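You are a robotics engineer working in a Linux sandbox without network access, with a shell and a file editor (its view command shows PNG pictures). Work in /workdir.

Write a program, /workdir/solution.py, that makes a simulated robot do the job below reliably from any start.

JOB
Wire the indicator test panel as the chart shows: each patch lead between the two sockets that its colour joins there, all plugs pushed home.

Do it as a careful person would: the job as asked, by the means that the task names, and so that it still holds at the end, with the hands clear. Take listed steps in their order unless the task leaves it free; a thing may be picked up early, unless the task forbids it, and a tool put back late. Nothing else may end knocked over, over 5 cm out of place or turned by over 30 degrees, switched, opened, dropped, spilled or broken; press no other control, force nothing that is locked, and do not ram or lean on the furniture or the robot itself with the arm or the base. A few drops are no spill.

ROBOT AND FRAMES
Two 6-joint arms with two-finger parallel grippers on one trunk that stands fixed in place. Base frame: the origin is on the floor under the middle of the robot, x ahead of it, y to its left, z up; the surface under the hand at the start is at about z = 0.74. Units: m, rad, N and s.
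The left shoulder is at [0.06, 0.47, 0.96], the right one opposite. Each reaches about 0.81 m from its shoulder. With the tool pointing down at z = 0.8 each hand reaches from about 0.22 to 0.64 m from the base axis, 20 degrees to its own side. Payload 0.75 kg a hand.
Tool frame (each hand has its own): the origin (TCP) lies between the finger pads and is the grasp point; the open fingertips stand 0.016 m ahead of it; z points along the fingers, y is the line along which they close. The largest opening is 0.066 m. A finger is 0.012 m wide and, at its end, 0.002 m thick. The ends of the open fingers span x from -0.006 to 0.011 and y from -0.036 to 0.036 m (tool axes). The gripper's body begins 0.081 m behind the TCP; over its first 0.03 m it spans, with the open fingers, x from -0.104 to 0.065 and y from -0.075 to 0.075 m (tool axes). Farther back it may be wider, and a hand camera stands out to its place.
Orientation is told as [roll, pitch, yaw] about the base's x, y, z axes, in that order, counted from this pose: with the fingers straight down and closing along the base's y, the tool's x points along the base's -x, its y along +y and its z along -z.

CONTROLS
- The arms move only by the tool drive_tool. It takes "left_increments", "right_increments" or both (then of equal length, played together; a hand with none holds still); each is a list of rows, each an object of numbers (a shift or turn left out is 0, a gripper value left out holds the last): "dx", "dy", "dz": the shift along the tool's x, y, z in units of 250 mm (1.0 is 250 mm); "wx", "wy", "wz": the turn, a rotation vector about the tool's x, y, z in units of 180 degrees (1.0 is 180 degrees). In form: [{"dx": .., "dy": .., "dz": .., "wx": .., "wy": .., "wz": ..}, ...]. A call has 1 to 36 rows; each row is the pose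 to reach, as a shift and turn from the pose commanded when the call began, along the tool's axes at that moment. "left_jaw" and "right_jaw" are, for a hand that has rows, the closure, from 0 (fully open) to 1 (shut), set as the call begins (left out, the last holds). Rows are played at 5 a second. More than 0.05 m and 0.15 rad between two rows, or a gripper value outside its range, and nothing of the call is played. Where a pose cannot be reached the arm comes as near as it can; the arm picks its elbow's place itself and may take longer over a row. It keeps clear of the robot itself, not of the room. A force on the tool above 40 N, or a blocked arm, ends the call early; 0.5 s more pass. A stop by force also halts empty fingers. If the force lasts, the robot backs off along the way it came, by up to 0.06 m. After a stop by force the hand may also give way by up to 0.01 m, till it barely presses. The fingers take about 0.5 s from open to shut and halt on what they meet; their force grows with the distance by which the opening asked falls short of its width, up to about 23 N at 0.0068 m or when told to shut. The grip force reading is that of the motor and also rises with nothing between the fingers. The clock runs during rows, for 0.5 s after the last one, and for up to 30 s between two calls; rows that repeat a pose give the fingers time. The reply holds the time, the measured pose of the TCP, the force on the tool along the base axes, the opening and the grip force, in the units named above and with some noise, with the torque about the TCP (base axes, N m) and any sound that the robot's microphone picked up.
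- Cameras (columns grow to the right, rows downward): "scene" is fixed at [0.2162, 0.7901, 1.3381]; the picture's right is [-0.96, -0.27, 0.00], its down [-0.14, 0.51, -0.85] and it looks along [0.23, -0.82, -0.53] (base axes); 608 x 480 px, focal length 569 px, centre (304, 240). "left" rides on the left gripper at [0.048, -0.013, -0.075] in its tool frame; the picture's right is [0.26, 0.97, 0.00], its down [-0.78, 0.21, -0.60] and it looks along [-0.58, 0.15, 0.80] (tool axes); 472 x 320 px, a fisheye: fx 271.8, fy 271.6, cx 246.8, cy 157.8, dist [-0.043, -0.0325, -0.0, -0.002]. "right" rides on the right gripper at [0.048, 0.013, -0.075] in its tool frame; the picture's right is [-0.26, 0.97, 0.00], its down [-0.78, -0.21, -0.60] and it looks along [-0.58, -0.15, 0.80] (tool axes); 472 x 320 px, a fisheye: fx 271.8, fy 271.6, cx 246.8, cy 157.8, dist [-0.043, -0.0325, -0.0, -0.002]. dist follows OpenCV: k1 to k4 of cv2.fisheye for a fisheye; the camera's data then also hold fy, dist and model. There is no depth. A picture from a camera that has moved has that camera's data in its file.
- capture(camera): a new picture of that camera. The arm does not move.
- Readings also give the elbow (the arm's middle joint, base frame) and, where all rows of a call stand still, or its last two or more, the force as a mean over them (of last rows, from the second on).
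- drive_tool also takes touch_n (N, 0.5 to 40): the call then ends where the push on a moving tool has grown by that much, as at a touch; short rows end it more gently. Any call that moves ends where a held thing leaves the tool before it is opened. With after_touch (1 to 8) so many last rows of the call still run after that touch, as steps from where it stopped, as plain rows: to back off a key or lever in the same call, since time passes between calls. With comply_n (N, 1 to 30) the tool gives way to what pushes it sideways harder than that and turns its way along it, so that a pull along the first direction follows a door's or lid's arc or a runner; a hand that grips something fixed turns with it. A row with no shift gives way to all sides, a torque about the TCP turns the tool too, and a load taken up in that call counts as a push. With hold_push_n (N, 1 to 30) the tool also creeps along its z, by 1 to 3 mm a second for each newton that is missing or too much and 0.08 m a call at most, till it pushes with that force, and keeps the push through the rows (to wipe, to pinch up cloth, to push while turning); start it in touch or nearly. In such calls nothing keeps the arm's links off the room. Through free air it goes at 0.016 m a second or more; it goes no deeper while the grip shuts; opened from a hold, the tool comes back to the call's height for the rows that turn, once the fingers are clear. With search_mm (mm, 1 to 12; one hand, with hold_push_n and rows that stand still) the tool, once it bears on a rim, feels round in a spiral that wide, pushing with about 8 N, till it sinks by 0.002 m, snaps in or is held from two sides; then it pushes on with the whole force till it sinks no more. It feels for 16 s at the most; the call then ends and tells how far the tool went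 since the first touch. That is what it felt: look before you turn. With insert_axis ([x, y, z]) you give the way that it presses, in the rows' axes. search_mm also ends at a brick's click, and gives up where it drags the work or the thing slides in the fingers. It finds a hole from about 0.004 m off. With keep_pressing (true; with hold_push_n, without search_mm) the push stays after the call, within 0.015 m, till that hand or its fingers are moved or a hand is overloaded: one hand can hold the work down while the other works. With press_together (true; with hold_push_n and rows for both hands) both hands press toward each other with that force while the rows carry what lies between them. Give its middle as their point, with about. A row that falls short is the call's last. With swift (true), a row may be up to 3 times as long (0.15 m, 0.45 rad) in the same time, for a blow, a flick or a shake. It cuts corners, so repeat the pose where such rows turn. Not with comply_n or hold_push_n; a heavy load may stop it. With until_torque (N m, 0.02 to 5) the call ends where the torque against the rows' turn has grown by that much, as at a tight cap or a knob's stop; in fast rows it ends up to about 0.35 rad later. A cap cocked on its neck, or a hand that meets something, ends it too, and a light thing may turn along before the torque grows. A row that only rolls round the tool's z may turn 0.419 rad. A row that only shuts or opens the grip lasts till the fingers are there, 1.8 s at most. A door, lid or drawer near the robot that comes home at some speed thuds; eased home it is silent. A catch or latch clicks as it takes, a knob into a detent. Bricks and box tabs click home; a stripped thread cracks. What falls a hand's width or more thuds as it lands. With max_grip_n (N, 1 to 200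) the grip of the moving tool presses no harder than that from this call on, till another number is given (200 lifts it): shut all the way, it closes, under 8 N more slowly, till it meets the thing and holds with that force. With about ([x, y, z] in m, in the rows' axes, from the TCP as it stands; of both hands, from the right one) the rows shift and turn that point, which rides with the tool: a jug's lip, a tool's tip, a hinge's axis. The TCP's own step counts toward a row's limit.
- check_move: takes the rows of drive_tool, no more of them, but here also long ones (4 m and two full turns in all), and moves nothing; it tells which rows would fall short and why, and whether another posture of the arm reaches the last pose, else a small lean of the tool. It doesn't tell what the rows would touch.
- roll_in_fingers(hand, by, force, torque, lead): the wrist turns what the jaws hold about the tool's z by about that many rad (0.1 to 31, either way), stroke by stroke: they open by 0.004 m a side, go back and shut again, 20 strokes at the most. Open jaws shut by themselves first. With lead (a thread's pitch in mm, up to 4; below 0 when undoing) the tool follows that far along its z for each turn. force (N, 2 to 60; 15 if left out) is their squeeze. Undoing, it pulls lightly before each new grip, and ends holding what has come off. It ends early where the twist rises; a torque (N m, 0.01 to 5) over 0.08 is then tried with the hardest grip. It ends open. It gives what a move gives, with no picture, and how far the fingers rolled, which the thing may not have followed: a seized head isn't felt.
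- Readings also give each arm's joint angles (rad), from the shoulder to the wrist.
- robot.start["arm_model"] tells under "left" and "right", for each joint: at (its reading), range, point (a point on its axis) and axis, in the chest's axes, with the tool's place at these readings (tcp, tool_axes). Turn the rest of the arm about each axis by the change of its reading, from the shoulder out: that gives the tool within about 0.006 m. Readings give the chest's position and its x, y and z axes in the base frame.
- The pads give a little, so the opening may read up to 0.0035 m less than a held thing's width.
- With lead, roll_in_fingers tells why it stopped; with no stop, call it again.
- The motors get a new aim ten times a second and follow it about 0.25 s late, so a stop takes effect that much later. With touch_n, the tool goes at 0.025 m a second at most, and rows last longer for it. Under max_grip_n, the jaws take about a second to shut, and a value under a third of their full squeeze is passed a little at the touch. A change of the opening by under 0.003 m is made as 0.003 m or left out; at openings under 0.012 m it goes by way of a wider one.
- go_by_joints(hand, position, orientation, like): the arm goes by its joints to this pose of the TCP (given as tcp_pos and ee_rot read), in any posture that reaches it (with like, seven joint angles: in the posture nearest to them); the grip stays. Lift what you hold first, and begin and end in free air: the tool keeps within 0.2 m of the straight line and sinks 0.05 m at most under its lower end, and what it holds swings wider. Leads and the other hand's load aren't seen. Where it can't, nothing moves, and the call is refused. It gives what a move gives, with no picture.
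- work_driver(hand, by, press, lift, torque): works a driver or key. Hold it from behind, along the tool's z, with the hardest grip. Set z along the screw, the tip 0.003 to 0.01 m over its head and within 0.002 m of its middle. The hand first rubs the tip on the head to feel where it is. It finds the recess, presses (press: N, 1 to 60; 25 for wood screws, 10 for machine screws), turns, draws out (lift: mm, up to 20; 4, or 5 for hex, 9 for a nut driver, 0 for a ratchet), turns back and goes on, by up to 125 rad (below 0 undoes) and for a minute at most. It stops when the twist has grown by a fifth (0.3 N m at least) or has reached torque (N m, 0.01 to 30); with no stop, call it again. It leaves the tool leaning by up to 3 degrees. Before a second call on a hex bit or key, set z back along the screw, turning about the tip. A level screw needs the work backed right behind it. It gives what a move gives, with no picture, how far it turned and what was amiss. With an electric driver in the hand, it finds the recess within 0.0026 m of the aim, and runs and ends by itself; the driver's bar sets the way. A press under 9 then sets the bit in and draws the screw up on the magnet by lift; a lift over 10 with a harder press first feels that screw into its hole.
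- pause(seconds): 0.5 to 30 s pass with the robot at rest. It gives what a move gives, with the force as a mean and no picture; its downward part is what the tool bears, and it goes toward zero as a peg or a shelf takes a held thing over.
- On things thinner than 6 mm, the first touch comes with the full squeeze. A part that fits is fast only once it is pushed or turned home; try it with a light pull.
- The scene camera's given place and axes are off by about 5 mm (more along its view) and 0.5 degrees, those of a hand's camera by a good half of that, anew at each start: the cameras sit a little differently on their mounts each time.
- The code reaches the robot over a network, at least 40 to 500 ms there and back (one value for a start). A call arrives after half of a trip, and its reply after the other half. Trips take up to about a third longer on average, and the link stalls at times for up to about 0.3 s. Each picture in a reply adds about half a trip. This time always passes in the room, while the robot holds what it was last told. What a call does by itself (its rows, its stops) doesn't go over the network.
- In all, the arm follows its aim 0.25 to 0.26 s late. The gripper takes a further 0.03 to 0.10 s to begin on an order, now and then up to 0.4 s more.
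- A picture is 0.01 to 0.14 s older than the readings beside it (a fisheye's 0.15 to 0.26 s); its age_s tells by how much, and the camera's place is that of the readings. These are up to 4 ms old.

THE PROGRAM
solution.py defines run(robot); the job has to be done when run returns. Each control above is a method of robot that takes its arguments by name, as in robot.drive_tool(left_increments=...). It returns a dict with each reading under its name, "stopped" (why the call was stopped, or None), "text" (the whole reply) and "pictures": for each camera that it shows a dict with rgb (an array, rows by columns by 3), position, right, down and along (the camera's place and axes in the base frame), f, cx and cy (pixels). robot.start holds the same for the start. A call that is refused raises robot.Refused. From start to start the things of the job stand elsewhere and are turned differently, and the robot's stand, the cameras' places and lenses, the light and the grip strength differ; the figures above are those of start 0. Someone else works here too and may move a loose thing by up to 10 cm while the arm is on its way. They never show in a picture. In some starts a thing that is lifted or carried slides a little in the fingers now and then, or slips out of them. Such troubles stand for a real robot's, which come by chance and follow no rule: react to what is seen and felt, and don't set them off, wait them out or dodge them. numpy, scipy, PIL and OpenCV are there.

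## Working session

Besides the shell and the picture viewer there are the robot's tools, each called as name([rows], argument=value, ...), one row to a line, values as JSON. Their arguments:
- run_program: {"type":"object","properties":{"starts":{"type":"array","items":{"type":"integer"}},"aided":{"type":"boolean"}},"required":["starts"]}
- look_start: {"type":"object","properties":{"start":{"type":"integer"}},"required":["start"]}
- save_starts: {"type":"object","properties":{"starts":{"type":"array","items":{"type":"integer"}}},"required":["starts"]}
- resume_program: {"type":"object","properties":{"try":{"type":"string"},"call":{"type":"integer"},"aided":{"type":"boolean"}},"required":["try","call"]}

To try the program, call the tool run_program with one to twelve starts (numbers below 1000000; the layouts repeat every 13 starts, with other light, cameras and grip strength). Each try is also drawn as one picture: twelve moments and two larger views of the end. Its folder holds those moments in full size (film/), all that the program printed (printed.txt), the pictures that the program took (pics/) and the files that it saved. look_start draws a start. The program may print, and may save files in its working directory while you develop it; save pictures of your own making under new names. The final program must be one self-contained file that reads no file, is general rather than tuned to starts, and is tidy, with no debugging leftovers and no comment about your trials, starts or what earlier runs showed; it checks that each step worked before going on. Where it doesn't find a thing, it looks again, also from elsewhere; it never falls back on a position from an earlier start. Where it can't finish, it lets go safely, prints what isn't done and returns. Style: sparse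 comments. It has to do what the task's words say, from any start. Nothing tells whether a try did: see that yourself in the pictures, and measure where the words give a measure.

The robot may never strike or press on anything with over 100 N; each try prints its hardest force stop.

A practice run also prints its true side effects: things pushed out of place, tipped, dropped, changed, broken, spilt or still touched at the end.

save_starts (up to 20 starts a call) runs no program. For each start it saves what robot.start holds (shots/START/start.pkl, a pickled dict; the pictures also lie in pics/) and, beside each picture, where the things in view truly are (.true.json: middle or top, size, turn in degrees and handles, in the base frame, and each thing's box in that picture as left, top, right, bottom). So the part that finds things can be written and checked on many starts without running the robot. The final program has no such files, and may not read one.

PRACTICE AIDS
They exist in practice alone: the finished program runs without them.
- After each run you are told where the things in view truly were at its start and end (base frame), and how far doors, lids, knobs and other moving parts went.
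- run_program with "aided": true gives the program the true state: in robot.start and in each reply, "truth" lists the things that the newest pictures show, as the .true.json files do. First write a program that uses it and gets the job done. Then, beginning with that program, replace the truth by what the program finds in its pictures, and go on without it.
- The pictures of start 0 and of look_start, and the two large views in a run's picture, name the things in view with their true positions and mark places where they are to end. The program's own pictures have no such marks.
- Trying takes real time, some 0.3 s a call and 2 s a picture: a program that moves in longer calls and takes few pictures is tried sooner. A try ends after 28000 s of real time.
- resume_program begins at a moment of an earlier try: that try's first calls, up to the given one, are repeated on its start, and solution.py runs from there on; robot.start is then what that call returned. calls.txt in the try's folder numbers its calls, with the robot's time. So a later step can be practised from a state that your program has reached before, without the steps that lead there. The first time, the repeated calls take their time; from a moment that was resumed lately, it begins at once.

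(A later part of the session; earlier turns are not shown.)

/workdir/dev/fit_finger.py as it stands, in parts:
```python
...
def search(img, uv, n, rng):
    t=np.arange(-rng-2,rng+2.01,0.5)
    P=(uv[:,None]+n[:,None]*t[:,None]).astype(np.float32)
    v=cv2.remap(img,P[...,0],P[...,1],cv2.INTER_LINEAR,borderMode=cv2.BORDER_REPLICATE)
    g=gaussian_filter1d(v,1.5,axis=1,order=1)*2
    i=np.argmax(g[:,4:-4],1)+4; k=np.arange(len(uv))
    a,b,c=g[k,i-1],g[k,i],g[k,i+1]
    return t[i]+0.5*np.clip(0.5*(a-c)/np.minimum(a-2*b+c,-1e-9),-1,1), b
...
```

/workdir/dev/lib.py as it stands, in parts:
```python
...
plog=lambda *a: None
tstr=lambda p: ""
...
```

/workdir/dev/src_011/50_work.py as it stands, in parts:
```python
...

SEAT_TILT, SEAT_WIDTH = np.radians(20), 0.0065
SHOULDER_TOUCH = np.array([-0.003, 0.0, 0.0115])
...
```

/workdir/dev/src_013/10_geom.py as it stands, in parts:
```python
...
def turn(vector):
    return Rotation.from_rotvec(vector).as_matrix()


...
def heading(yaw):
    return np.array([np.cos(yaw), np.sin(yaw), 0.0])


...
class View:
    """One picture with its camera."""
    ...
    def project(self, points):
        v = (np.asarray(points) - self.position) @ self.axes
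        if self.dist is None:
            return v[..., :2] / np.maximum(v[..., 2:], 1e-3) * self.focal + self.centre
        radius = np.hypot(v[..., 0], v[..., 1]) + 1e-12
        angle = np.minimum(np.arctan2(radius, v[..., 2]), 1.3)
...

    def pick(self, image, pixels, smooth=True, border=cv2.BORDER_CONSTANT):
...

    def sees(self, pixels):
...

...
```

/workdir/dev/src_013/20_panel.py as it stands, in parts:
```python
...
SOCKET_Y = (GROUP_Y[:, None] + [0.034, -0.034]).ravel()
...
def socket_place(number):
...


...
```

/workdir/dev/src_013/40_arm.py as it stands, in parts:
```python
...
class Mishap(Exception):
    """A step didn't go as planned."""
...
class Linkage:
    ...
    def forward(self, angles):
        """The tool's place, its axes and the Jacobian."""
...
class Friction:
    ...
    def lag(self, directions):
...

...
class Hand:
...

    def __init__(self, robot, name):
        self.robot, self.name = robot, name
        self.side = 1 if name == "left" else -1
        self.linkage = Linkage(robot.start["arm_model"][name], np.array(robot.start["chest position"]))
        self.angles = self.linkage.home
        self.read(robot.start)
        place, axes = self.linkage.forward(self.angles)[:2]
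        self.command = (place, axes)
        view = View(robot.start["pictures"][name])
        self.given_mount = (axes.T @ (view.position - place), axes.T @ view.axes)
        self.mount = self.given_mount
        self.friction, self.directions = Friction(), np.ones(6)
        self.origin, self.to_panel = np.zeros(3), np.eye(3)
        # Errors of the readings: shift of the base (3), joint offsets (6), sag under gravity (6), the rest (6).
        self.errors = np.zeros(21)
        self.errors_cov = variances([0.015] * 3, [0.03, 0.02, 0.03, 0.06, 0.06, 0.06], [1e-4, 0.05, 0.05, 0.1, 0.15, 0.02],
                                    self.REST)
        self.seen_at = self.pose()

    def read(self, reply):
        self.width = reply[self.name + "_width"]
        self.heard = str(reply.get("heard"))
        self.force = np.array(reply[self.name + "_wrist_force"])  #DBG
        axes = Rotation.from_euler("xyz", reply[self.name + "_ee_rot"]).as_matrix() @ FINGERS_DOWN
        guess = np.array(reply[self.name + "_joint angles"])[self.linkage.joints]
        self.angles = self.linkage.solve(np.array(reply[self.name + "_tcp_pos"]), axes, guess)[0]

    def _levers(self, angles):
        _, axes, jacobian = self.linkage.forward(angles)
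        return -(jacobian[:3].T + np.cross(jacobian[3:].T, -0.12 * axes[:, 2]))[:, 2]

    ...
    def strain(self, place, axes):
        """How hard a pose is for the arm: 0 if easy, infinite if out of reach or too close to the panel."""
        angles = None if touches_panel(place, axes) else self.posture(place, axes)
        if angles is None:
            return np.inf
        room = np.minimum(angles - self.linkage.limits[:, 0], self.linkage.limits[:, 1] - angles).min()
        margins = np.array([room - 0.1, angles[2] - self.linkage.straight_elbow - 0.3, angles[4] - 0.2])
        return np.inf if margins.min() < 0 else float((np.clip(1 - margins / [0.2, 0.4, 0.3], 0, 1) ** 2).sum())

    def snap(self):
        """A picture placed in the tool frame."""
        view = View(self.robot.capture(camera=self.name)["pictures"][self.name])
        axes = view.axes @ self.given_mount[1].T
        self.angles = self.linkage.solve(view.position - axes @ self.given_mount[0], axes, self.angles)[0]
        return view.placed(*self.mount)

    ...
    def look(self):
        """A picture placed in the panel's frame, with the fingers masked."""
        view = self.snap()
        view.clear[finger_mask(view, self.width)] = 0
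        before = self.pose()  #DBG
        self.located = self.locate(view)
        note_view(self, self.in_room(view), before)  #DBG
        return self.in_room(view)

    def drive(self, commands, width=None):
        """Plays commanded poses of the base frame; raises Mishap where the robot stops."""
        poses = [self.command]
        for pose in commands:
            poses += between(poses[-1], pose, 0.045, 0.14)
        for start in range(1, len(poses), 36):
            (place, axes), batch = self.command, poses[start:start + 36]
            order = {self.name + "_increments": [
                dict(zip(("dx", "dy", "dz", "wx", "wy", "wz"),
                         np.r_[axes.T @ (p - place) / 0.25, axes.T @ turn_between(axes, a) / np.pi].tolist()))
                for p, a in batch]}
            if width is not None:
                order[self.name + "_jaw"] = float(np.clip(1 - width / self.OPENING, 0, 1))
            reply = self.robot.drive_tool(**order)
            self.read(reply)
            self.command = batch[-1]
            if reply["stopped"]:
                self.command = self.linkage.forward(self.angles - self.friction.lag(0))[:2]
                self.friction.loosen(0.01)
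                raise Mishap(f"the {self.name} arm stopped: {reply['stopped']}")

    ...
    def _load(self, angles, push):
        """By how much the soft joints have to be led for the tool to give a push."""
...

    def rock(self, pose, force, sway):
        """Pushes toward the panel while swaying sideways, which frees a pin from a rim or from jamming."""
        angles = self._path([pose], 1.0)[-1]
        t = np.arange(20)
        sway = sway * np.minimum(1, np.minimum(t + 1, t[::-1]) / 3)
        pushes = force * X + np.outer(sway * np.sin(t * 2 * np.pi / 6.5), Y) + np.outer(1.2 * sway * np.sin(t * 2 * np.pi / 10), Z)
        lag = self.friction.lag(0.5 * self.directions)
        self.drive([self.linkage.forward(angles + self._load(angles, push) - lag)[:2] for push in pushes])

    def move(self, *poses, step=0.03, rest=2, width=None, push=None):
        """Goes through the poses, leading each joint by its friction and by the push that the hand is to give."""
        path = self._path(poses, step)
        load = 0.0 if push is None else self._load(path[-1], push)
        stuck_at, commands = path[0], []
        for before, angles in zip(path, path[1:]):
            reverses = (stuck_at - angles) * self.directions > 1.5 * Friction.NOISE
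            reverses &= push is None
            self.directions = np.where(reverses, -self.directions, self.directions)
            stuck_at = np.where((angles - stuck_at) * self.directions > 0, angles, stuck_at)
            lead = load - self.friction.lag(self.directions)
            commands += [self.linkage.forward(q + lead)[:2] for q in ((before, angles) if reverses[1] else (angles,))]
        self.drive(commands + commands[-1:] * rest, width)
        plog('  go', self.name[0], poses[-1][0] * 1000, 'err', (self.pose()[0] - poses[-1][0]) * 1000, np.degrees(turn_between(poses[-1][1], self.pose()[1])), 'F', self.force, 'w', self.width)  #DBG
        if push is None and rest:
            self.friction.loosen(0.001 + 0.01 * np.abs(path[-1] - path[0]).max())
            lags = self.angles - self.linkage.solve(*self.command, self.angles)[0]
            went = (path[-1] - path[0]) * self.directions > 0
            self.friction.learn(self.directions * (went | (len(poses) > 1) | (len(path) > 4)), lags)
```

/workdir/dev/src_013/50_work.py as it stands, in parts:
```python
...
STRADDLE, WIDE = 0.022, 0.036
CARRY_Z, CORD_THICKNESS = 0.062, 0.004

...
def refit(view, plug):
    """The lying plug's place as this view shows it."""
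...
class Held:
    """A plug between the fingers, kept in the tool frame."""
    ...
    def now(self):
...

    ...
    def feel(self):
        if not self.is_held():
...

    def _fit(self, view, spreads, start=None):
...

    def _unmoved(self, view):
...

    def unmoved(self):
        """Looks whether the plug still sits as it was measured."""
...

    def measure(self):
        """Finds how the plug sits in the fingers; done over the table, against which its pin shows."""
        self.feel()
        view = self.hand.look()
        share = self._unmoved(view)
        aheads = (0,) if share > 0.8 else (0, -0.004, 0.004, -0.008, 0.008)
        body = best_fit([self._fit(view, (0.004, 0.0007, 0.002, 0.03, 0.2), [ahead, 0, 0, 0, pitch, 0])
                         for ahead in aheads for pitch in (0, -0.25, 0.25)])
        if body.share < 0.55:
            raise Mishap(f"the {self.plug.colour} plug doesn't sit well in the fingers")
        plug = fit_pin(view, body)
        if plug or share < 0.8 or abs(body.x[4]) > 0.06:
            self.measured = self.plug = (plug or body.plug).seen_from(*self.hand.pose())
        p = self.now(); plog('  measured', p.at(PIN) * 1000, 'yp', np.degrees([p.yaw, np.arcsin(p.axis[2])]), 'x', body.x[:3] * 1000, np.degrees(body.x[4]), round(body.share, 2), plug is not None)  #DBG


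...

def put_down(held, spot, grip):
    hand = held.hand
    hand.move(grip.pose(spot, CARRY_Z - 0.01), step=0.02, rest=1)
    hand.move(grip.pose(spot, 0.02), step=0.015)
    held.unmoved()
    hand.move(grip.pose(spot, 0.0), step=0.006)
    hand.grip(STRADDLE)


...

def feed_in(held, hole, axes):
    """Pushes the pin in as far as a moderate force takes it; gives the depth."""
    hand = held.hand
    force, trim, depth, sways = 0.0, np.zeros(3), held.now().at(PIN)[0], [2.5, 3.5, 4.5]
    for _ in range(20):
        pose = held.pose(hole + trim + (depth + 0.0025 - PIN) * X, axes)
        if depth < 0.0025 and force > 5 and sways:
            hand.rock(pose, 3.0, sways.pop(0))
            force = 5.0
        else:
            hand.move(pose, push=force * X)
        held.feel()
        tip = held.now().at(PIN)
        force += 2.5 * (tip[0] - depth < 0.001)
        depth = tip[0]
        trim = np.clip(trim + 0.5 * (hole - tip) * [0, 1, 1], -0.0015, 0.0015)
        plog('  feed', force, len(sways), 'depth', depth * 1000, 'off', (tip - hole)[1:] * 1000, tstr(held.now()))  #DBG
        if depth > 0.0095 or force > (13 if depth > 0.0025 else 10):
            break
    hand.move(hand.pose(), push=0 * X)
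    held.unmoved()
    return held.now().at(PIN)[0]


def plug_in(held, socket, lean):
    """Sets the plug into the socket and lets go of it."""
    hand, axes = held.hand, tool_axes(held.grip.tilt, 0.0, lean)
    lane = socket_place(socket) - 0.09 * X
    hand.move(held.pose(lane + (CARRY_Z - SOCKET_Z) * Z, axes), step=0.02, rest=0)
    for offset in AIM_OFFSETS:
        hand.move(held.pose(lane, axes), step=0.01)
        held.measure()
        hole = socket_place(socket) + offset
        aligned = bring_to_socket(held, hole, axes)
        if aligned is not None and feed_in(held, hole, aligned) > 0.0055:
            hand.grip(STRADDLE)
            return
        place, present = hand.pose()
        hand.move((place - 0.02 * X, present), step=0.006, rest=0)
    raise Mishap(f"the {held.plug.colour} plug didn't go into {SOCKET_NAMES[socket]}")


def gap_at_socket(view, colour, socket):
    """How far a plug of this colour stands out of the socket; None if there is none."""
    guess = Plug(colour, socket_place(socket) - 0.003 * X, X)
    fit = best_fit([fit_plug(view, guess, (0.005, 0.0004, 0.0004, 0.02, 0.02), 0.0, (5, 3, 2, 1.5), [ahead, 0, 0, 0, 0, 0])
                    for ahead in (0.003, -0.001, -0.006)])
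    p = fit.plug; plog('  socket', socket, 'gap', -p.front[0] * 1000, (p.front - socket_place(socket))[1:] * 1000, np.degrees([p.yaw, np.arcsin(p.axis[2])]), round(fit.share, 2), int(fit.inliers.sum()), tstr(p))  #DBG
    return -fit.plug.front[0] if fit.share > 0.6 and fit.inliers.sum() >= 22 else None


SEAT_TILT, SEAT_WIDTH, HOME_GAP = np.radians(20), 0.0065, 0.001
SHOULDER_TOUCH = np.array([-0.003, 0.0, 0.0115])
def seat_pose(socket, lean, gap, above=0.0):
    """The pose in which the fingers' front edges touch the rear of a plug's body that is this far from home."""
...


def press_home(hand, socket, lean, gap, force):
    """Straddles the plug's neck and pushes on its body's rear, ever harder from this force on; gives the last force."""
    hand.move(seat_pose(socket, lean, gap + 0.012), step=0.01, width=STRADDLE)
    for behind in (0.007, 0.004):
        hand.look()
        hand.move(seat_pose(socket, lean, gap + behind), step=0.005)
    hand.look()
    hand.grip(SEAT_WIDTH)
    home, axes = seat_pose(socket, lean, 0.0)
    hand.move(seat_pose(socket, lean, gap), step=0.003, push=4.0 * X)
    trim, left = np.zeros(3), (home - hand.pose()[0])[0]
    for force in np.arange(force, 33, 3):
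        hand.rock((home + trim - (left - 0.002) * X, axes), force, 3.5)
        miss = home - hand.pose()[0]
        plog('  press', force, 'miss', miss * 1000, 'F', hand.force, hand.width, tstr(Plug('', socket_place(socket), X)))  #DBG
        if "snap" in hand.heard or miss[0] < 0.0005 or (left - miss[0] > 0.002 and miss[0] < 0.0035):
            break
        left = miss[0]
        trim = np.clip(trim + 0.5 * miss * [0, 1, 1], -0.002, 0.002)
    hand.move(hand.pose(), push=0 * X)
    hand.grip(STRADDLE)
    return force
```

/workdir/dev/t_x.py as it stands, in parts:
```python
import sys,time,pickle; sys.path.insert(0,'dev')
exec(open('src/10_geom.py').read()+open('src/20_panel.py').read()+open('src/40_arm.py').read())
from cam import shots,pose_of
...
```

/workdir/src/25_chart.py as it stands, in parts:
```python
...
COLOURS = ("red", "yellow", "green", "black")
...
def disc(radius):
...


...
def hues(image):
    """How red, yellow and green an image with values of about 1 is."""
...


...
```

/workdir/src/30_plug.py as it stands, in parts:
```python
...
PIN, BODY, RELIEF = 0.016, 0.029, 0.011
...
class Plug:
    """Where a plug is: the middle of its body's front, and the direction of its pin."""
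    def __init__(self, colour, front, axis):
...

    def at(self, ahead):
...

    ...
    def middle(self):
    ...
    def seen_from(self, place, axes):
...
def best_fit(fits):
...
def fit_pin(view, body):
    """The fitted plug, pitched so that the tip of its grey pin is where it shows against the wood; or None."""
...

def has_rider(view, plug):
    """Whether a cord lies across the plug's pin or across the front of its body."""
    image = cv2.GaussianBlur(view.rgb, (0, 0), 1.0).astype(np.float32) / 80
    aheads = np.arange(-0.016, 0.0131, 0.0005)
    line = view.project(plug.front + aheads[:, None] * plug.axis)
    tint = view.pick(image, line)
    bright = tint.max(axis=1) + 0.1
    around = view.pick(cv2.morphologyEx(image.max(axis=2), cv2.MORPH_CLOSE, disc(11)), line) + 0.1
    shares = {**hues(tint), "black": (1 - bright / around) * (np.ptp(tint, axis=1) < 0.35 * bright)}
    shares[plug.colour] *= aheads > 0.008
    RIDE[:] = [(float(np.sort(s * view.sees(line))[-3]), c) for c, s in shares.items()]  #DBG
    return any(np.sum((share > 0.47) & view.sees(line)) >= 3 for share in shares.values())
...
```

View /workdir/view/m.png

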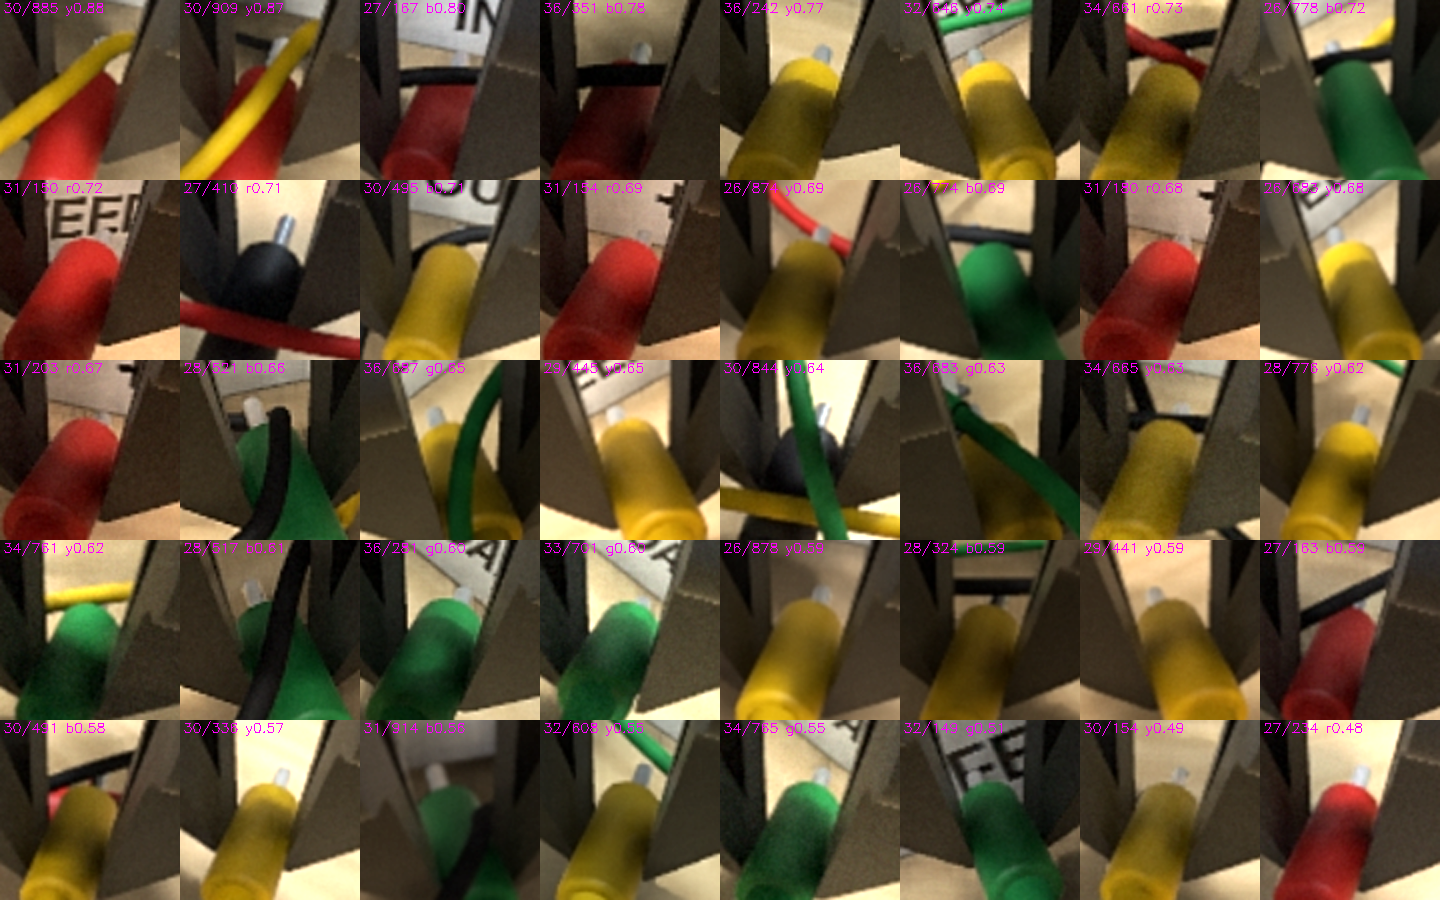

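```bash
cd /workdir; cat > dev/ed.py <<'E'
def sub(f,a,b):
    s=open('/workdir/src/'+f).read(); assert s.count(a)==1,(f,a,s.count(a)); open('/workdir/src/'+f,'w').write(s.replace(a,b))
def between(f,a,b,new):
    s=open('/workdir/src/'+f).read(); assert s.count(a)==1,(f,a,s.count(a)); i=s.index(a); j=s.index(b,i+1) if b else len(s); open('/workdir/src/'+f,'w').write(s[:i]+new+s[j:])
E
python3 - <<'E'
exec(open('/workdir/dev/ed.py').read())
between('30_plug.py','def has_rider',None,'''def has_rider(view, plug):
    """Whether another lead's cord lies across the plug's pin or across the front of its body."""
    image = cv2.GaussianBlur(view.rgb, (0, 0), 1.0).astype(np.float32) / 80
    line = view.project(plug.front + np.arange(-0.016, 0.0131, 0.0005)[:, None] * plug.axis)
    tint = view.pick(image, line)
    bright = tint.max(axis=1) + 0.1
    around = view.pick(cv2.morphologyEx(image.max(axis=2), cv2.MORPH_CLOSE, disc(11)), line) + 0.1
    shares = {**hues(tint), "black": (1 - bright / around) * (np.ptp(tint, axis=1) < 0.35 * bright)}
    return any(np.sum((share > 0.47) & view.sees(line)) >= 3 for colour, share in shares.items() if colour != plug.colour)
''')
# ---- arm
sub('40_arm.py','''    def __init__(self, robot, name):
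        self.robot, self.name = robot, name
''','''    def __init__(self, robot, name, snapped):
        self.robot, self.name, self.snapped = robot, name, snapped
''')
sub('40_arm.py','''        self.heard = str(reply.get("heard"))
''','')
sub('40_arm.py','''    def _levers(self, angles):''','''    def listen(self, reply):
        """Notes the socket at which a plug was heard to snap in."""
        if "snap" in str(reply.get("heard")):
            self.snapped.add(int(np.abs(SOCKET_Y - self.pose()[0][1]).argmin()))
        return reply

    def _levers(self, angles):''')
sub('40_arm.py','''        view = View(self.robot.capture(camera=self.name)["pictures"][self.name])''','''        view = View(self.listen(self.robot.capture(camera=self.name))["pictures"][self.name])''')
sub('40_arm.py','''    def snap(self):''','''    def picture(self):''')
sub('40_arm.py','''        view = self.snap()''','''        view = self.picture()''')
sub('40_arm.py','''            reply = self.robot.drive_tool(**order)
            self.read(reply)
''','''            try:
                reply = self.robot.drive_tool(**order)
            except self.robot.Refused as refusal:
                raise Mishap(f"a move of the {self.name} arm was refused: {refusal}") from refusal
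            self.read(reply)
            self.listen(reply)
''')
sub('40_arm.py','''        margins = np.array([room - 0.1, angles[2] - self.linkage.straight_elbow - 0.3, angles[4] - 0.2])
        return np.inf if margins.min() < 0 else float((np.clip(1 - margins / [0.2, 0.4, 0.3], 0, 1) ** 2).sum())
''','''        margins, elbow = np.array([room - 0.1, angles[4] - 0.2]), angles[2] - self.linkage.straight_elbow
        if margins.min() < 0 or elbow < 0.3:
            return np.inf
        return float((np.clip(1 - margins / [0.2, 0.3], 0, 1) ** 2).sum() + 1 / np.sin(min(elbow, np.pi / 2)) - 1)
''')
sub('40_arm.py','''    def rock(self, pose, force, sway):
        """Pushes toward the panel while swaying sideways, which frees a pin from a rim or from jamming."""''','''    def rock(self, pose, push, sway):
        """Pushes while swaying along the panel's face, which frees a pin from a rim or from jamming."""''')
sub('40_arm.py','''        pushes = force * X + np''','''        pushes = push + np''')
sub('40_arm.py','''        lag = self.friction.lag(0.5 * self.directions)
        self.drive([self.linkage.forward(angles + self._load(angles, push) - lag)[:2] for push in pushes])''','''        lag = self.friction.lag(0.3 * self.directions)
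        self.drive([self.linkage.forward(angles + self._load(angles, each) - lag)[:2] for each in pushes])''')
sub('40_arm.py','''        if push is None and rest:
''','''        if np.linalg.norm(self.pose()[0] - poses[-1][0]) > 0.03:
            raise Mishap(f"the {self.name} arm didn't get where it was sent")
        if push is None and rest:
''')
# ---- work
sub('50_work.py','CARRY_Z, CORD_THICKNESS = 0.062, 0.004','CARRY_Z, CORD_THICKNESS, DRAW_BACK = 0.062, 0.004, 0.035')
between('50_work.py','    def measure(self):','def put_down','''    def _measure(self, view):
        share = self._unmoved(view)
        aheads = (0,) if share > 0.8 else (0, -0.004, 0.004, -0.008, 0.008)
        body = best_fit([self._fit(view, (0.004, 0.0007, 0.002, 0.03, 0.2), [ahead, 0, 0, 0, pitch, 0])
                         for ahead in aheads for pitch in (0, -0.25, 0.25)])
        if body.share < 0.55 or has_rider(view, body.plug):
            plog('  RIDER' if body.share >= 0.55 else '  BADFIT', round(body.share, 2))  #DBG
            return False
        plug = fit_pin(view, body)
        if plug or share < 0.8 or abs(body.x[4]) > 0.06:
            self.measured = self.plug = (plug or body.plug).seen_from(*self.hand.pose())
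        p = self.now(); plog('  measured', p.at(PIN) * 1000, 'yp', np.degrees([p.yaw, np.arcsin(p.axis[2])]), 'x', body.x[:3] * 1000, np.degrees(body.x[4]), round(body.share, 2), plug is not None)  #DBG
        return True

    def _shed(self):
        """Dips the pin and draws it back, so that a cord that rides on it falls off."""
        (place, axes), ahead = self.hand.pose(), heading(self.now().yaw)
        dipped = turn(0.5 * np.cross(Z, ahead)) @ axes
        back = place - 0.025 * ahead + 0.004 * Z
        poses = [pose for pose in ((place + 0.004 * Z, dipped), (back, dipped), (back, axes)) if np.isfinite(self.hand.strain(*pose))]
        if poses:
            self.hand.move(*poses, step=0.008)

    def measure(self):
        """Finds how the plug sits in the fingers; done over the table, against which its pin shows."""
        for attempt in range(3):
            if attempt:
                self._shed()
            self.feel()
            if self._measure(self.hand.look()):
                return
        raise Mishap(f"the {self.plug.colour} plug doesn't sit clear in the fingers")


def take(hand, plug, grip, shallow):
    """Grips a lying plug; a shallow grip keeps the fingertips above a cord that lies beside it."""
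    hand.move(grip.pose(plug, 0.1), grip.pose(plug, 0.055), width=WIDE)
    for height in (0.028, 0.016):
        plug = refit(hand.look(), plug)
        hand.move(grip.pose(plug, height), step=0.01)
    plug = refit(hand.look(), plug)
    hand.move(grip.pose(plug, CORD_THICKNESS * shallow), step=0.006, width=STRADDLE)
    if not shallow:
        hand.move(grip.pose(plug, -0.001), push=-2.0 * Z)
    plug = refit(hand.look(), plug)
    held = Held(hand, plug, grip)
    plog('  before grip', plug.seen_from(*hand.pose()).at(-grip.back) * 1000)  #DBG
    hand.grip(0.0)
    plog('  grip', hand.width)  #DBG
    if not 0.0102 < hand.width < 0.0124:
        raise Mishap(f"the fingers didn't close on the {plug.colour} plug alone")
    return held


def lift(held):
    """Draws the plug back from under any cord that lies across it, and raises it."""
    hand, grip, plug = held.hand, held.grip, held.now()
    drawn = Plug(plug.colour, plug.at(-DRAW_BACK), plug.axis)
    if not (drawn.front[0] > -0.25 and np.isfinite(hand.strain(*grip.pose(drawn, 0.007)))):
        drawn = plug
    hand.move(grip.pose(plug, 0.005), grip.pose(drawn, 0.007), grip.pose(drawn, 0.02), step=0.007)
    held.measure()
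    place, axes = hand.pose()
    hand.move((place + (CARRY_Z - held.now().middle[2]) * Z, axes), step=0.012, rest=0)


''')
between('50_work.py','def feed_in','def plug_in','''def feed_in(held, hole, axes):
    """Pushes the pin in as far as a moderate force takes it; gives the depth."""
    hand = held.hand
    force, trim, depth, sways = 0.0, np.zeros(3), held.now().at(PIN)[0], [2.5, 3.5, 4.5]
    for _ in range(20):
        pose = held.pose(hole + trim + (depth + 0.0025 - PIN) * X, axes)
        try:
            if depth < 0.0025 and force > 5 and sways:
                hand.rock(pose, 3.0 * X, sways.pop(0))
                force = 5.0
            else:
                hand.move(pose, push=force * X)
        except Mishap:
            break
        held.feel()
        tip = held.now().at(PIN)
        force += 2.5 * (tip[0] - depth < 0.001)
        depth = tip[0]
        trim = np.clip(trim + 0.5 * (hole - tip) * [0, 1, 1], -0.0015, 0.0015)
        plog('  feed', force, len(sways), 'depth', depth * 1000, 'off', (tip - hole)[1:] * 1000, tstr(held.now()))  #DBG
        if depth > 0.0085 or force > (13 if depth > 0.0025 else 10):
            break
    hand.move(hand.pose(), push=0 * X)
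    held.unmoved()
    return held.now().at(PIN)[0]


''')
sub('50_work.py','''    return -fit.plug.front[0] if fit.share > 0.6 and fit.inliers.sum() >= 22 else None''','''    share = fit.inliers[~fit.front_rim].sum() / max(1, fit.visible[~fit.front_rim].sum())
    return -fit.plug.front[0] if share > 0.62 and fit.inliers.sum() >= 22 else None''')
sub('50_work.py','SEAT_TILT, SEAT_WIDTH, HOME_GAP = np.radians(20), 0.0065, 0.001','SEAT_TILT, SEAT_WIDTH = np.radians(20), 0.0065')
between('50_work.py','def press_home',None,'''def press_home(hand, socket, lean, gap, force):
    """Straddles the plug's neck and pushes on its body's rear, ever harder from this force on; gives the last force."""
    hand.move(seat_pose(socket, lean, gap + 0.012), step=0.01, width=STRADDLE)
    for behind in (0.007, 0.004):
        hand.look()
        hand.move(seat_pose(socket, lean, gap + behind), step=0.005)
    hand.look()
    hand.grip(SEAT_WIDTH)
    home, axes = seat_pose(socket, lean, 0.0)
    hand.move(seat_pose(socket, lean, gap), step=0.003, push=4.0 * X)
    aside, left = np.zeros(3), (home - hand.pose()[0])[0]
    for force in np.arange(force, 36, 3):
        hand.rock((home - (left - 0.002) * X, axes), force * X + aside, 4.0)
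        miss = home - hand.pose()[0]
        plog('  press', force, 'miss', miss * 1000, 'F', hand.force, hand.width, socket in hand.snapped, tstr(Plug('', socket_place(socket), X)))  #DBG
        if socket in hand.snapped or miss[0] < -0.001:
            break
        left = miss[0]
        aside = np.clip(aside + 1500 * miss * [0, 1, 1], -5, 5)
    hand.move(hand.pose(), push=0 * X)
    hand.grip(STRADDLE)
    return force
''')
E
cat > dev/w3.py <<'E'
exec(open('/workdir/dev/lib.py').read())
D=pickle.load(open('dev/sock.pkl','rb')); col=dict(enumerate('red yellow red black yellow green black green'.split()))
R=[]
for run,i,vd,s,t in D:
    v=View.__new__(View); v.__dict__.update(vd)
    g=gap_at_socket(v,col[s],s); there=abs(t[1]-SOCKET_Y[s]*1000)<15 and t[2]>30
    wrong=[(c,round(x*1000,1)) for c in COLOURS if c!=col[s] for x in [gap_at_socket(v,c,s)] if x is not None] if i%3==0 else []
    R.append((g is not None,there,bool(wrong)))
    if (g is not None)!=there: print(run,i,s,col[s],g,t)
    elif wrong and not there: print('wrong',run,i,s,col[s],wrong)
import collections; print(collections.Counter(R))
E
python3 dev/w3.py
```

```text
35 974 3 black None [-14.9, 46.5, 40.0]
35 1056 3 black None [-14.9, 46.5, 40.0]
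Counter({(True, True, False): 252, (True, True, True): 72, (False, np.False_, False): 18, (False, True, False): 2})
```

```bash
cd /workdir; cat dev/presses.py; python3 dev/presses.py 013 | cut -c1-170 | head -50
```

```text
import sys,glob,re
for f in sorted(glob.glob(f'/workdir/runs/{sys.argv[1]}_*/dbg.txt')):
    out=[]; cur=None; sock=None; hand='?'
    for l in open(f):
        m=re.search(r'\]   go (.)',l)
        if m: hand=m.group(1)
        m=re.search(r'socket (\d) gap',l)
        if m: sock=m.group(1)
        m=re.search(r'press (\S+) miss \[(.*?)\] F \[.*?\] (\S+) TRUE \[.*?\] (-?\d+) (\d+)',l)
        if m:
            mi=[float(x) for x in m.group(2).split()]
            if cur is None: cur=dict(s=sock,h=hand,e='-',rows=[]); out.append(cur)
            cur['rows'].append((int(m.group(1)),mi,float(m.group(3)),int(m.group(4)),int(m.group(5))-90))
        elif 'snap' in l and cur: cur['e']='S'
        elif 'STOPPED' in l and cur: cur['e']=cur['e'].strip('-')+('F' if 'force on' in l else 'L'); cur=None
        elif 'socket' in l or 'MOVE' in l: cur=None
    def fmt(c):
        r=c['rows'][-2] if len(c['rows'])>1 and 'S' in c['e'] else c['rows'][-1]
        return '%s%s:%d%s w%.0f y%+.1f z%+.1f(%d,%d)'%(c['s'],c['h'],c['rows'][-1][0],c['e'],r[2]*1e4,r[1][1],r[1][2],r[3],r[4])
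    print(f.split('/')[-2][-2:],' | '.join(fmt(c) for c in out))
26 7r:23L w105 y+0.3 z-1.4(0,-2) | 7r:17S w67 y-0.9 z+0.8(-1,0) | 2l:20S w76 y+0.6 z+0.4(1,0) | 0l:11S w73 y+0.4 z+1.1(0,2) | 3l:23F w76 y+0.5 z-0.1(0,-1) | 6r:20S w73 y-
27 3l:20S w59 y+1.6 z-0.4(1,1) | 0l:17S w76 y+0.5 z-0.1(0,0) | 2l:23S w59 y+0.8 z+1.2(0,-1) | 7r:17S w74 y-1.1 z-0.2(-1,0) | 5r:23S w76 y-1.5 z+0.3(-1,0) | 4r:20F w57 y-1
28 3l:23S w60 y+1.1 z-0.4(1,0) | 3l:26F w76 y+0.8 z-0.2(1,0) | 6r:17S w58 y-1.3 z-0.6(-2,0) | 0l:8- w72 y+0.1 z-0.6(0,-1) | 0l:23F w76 y+0.0 z+0.8(0,0) | 2l:14S w76 y+0.7
29 0l:11S w78 y+0.2 z+0.2(1,1) | 3l:20S w84 y+0.7 z+0.3(1,1) | 2l:11S w76 y+0.5 z+1.1(1,0) | 6r:14S w67 y-1.1 z-0.3(-1,0) | 6r:14- w76 y-0.3 z+0.2(-1,0) | 4r:20S w78 y-0.
30 3l:11S w59 y+0.6 z+0.2(1,0) | 7r:14S w73 y-0.9 z+0.4(-1,0) | 4l:23F w88 y-0.4 z-1.4(0,-1) | 0l:11S w59 y+0.4 z-0.0(1,0) | 1l:29F w69 y+0.6 z+0.3(1,-1) | 1l:20F w76 y+0
31 0l:17S w67 y+0.6 z-0.3(1,0) | 2l:20S w76 y+1.3 z-0.1(2,1) | 3r:17S w76 y-1.1 z+1.5(-1,0) | 5r:23S w76 y-0.7 z-0.5(-1,0) | 6r:17S w76 y-1.0 z-0.5(-1,0) | 4r:23S w76 y-0
32 7r:14S w75 y-0.6 z-0.4(-1,0) | 5r:23S w59 y-0.1 z+0.0(0,-2) | 3l:11S w76 y+0.8 z+0.4(1,1) | 3l:23L w102 y+0.4 z+0.5(0,0) | 6r:26L w102 y+0.9 z-1.6(0,-2) | 6r:20S w59 y
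33 3l:23S w79 y+0.0 z-0.8(1,0) | 3l:20- w76 y-0.0 z+0.1(1,1) | 3l:20- w77 y-0.2 z-0.6(1,0) | 7r:8- w59 y-0.4 z+0.7(-1,0) | 7r:29- w76 y-0.3 z+0.9(0,0) | 0l:8- w58 y+0.5 z
34 0l:11S w76 y+1.3 z+1.0(0,1) | 2l:17S w76 y+1.0 z+0.2(0,-1) | 3l:23S w76 y+0.9 z-0.3(0,-1) | 3l:20- w119 y+0.6 z-1.3(0,0) | 7r:17S w67 y-0.8 z-0.1(0,-1) | 4r:17S w74 y-
35 0l:11S w58 y+0.5 z+2.3(0,1) | 3r:29F w78 y-2.4 z+1.1(-1,-1) | 2l:14S w58 y+0.9 z+1.6(1,1) | 6r:29F w78 y-1.3 z+1.1(0,-1) | 6r:8- w58 y-1.7 z+1.8(-1,0) | 6r:29F w75 y-1
36 7r:17- w75 y-0.8 z-0.1(-1,-1) | 3l:26S w68 y+2.4 z+0.1(2,0) | 5l:20S w75 y+1.3 z+1.8(1,0) | 0l:8- w75 y+0.5 z+0.4(2,-1) | 2l:20S w75 y+1.7 z+0.8(2,1) | 4l:23S w75 y+1.
37 
```

```bash
cd /workdir; python3 - <<'E'
import glob,re
import numpy as np
pre=[];post=[]
for f in sorted(glob.glob('runs/013_*/dbg.txt')):
    snap=False
    for l in open(f):
        if 'snap' in l: snap=True
        if 'MOVE' in l: snap=False
        m=re.search(r'press (\S+) miss \[(.*?)\] F \[(.*?)\]',l)
        if m: (post if snap else pre).append([float(m.group(1))]+[float(x) for x in m.group(2).split()]+[float(x) for x in m.group(3).split()])
pre=np.array(pre);post=np.array(post)
np.set_printoptions(precision=1,suppress=True)
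print(len(pre),np.sort(pre[:,1])[:30]); print(len(post),np.percentile(post[:,1],[0,10,50,90,100]))
A=np.vstack([pre,post])
for F in range(8,33,3):
    s=A[A[:,0]==F]; print(F,len(s),np.percentile(np.linalg.norm(s[:,4:],axis=1),[10,50,90]) if len(s) else '')
E
```

```text
391 [2.5 2.7 2.7 2.7 2.7 2.8 2.8 2.8 2.8 2.8 2.8 2.9 2.9 2.9 2.9 2.9 2.9 2.9
 3.  3.1 3.1 3.2 3.2 3.2 3.3 3.3 3.3 3.3 3.4 3.4]
165 [-1.7  1.1  2.   4.7  5.9]
8 109 [ 6.5 13.6 20.6]
11 106 [ 8.4 15.5 21.3]
14 96 [10.3 17.8 25.4]
17 89 [12.1 19.7 26.8]
20 74 [14.3 21.8 29.5]
23 46 [18.5 25.  33.4]
26 23 [20.4 29.9 35.1]
29 13 [24.8 32.2 36.4]
32 0 
```

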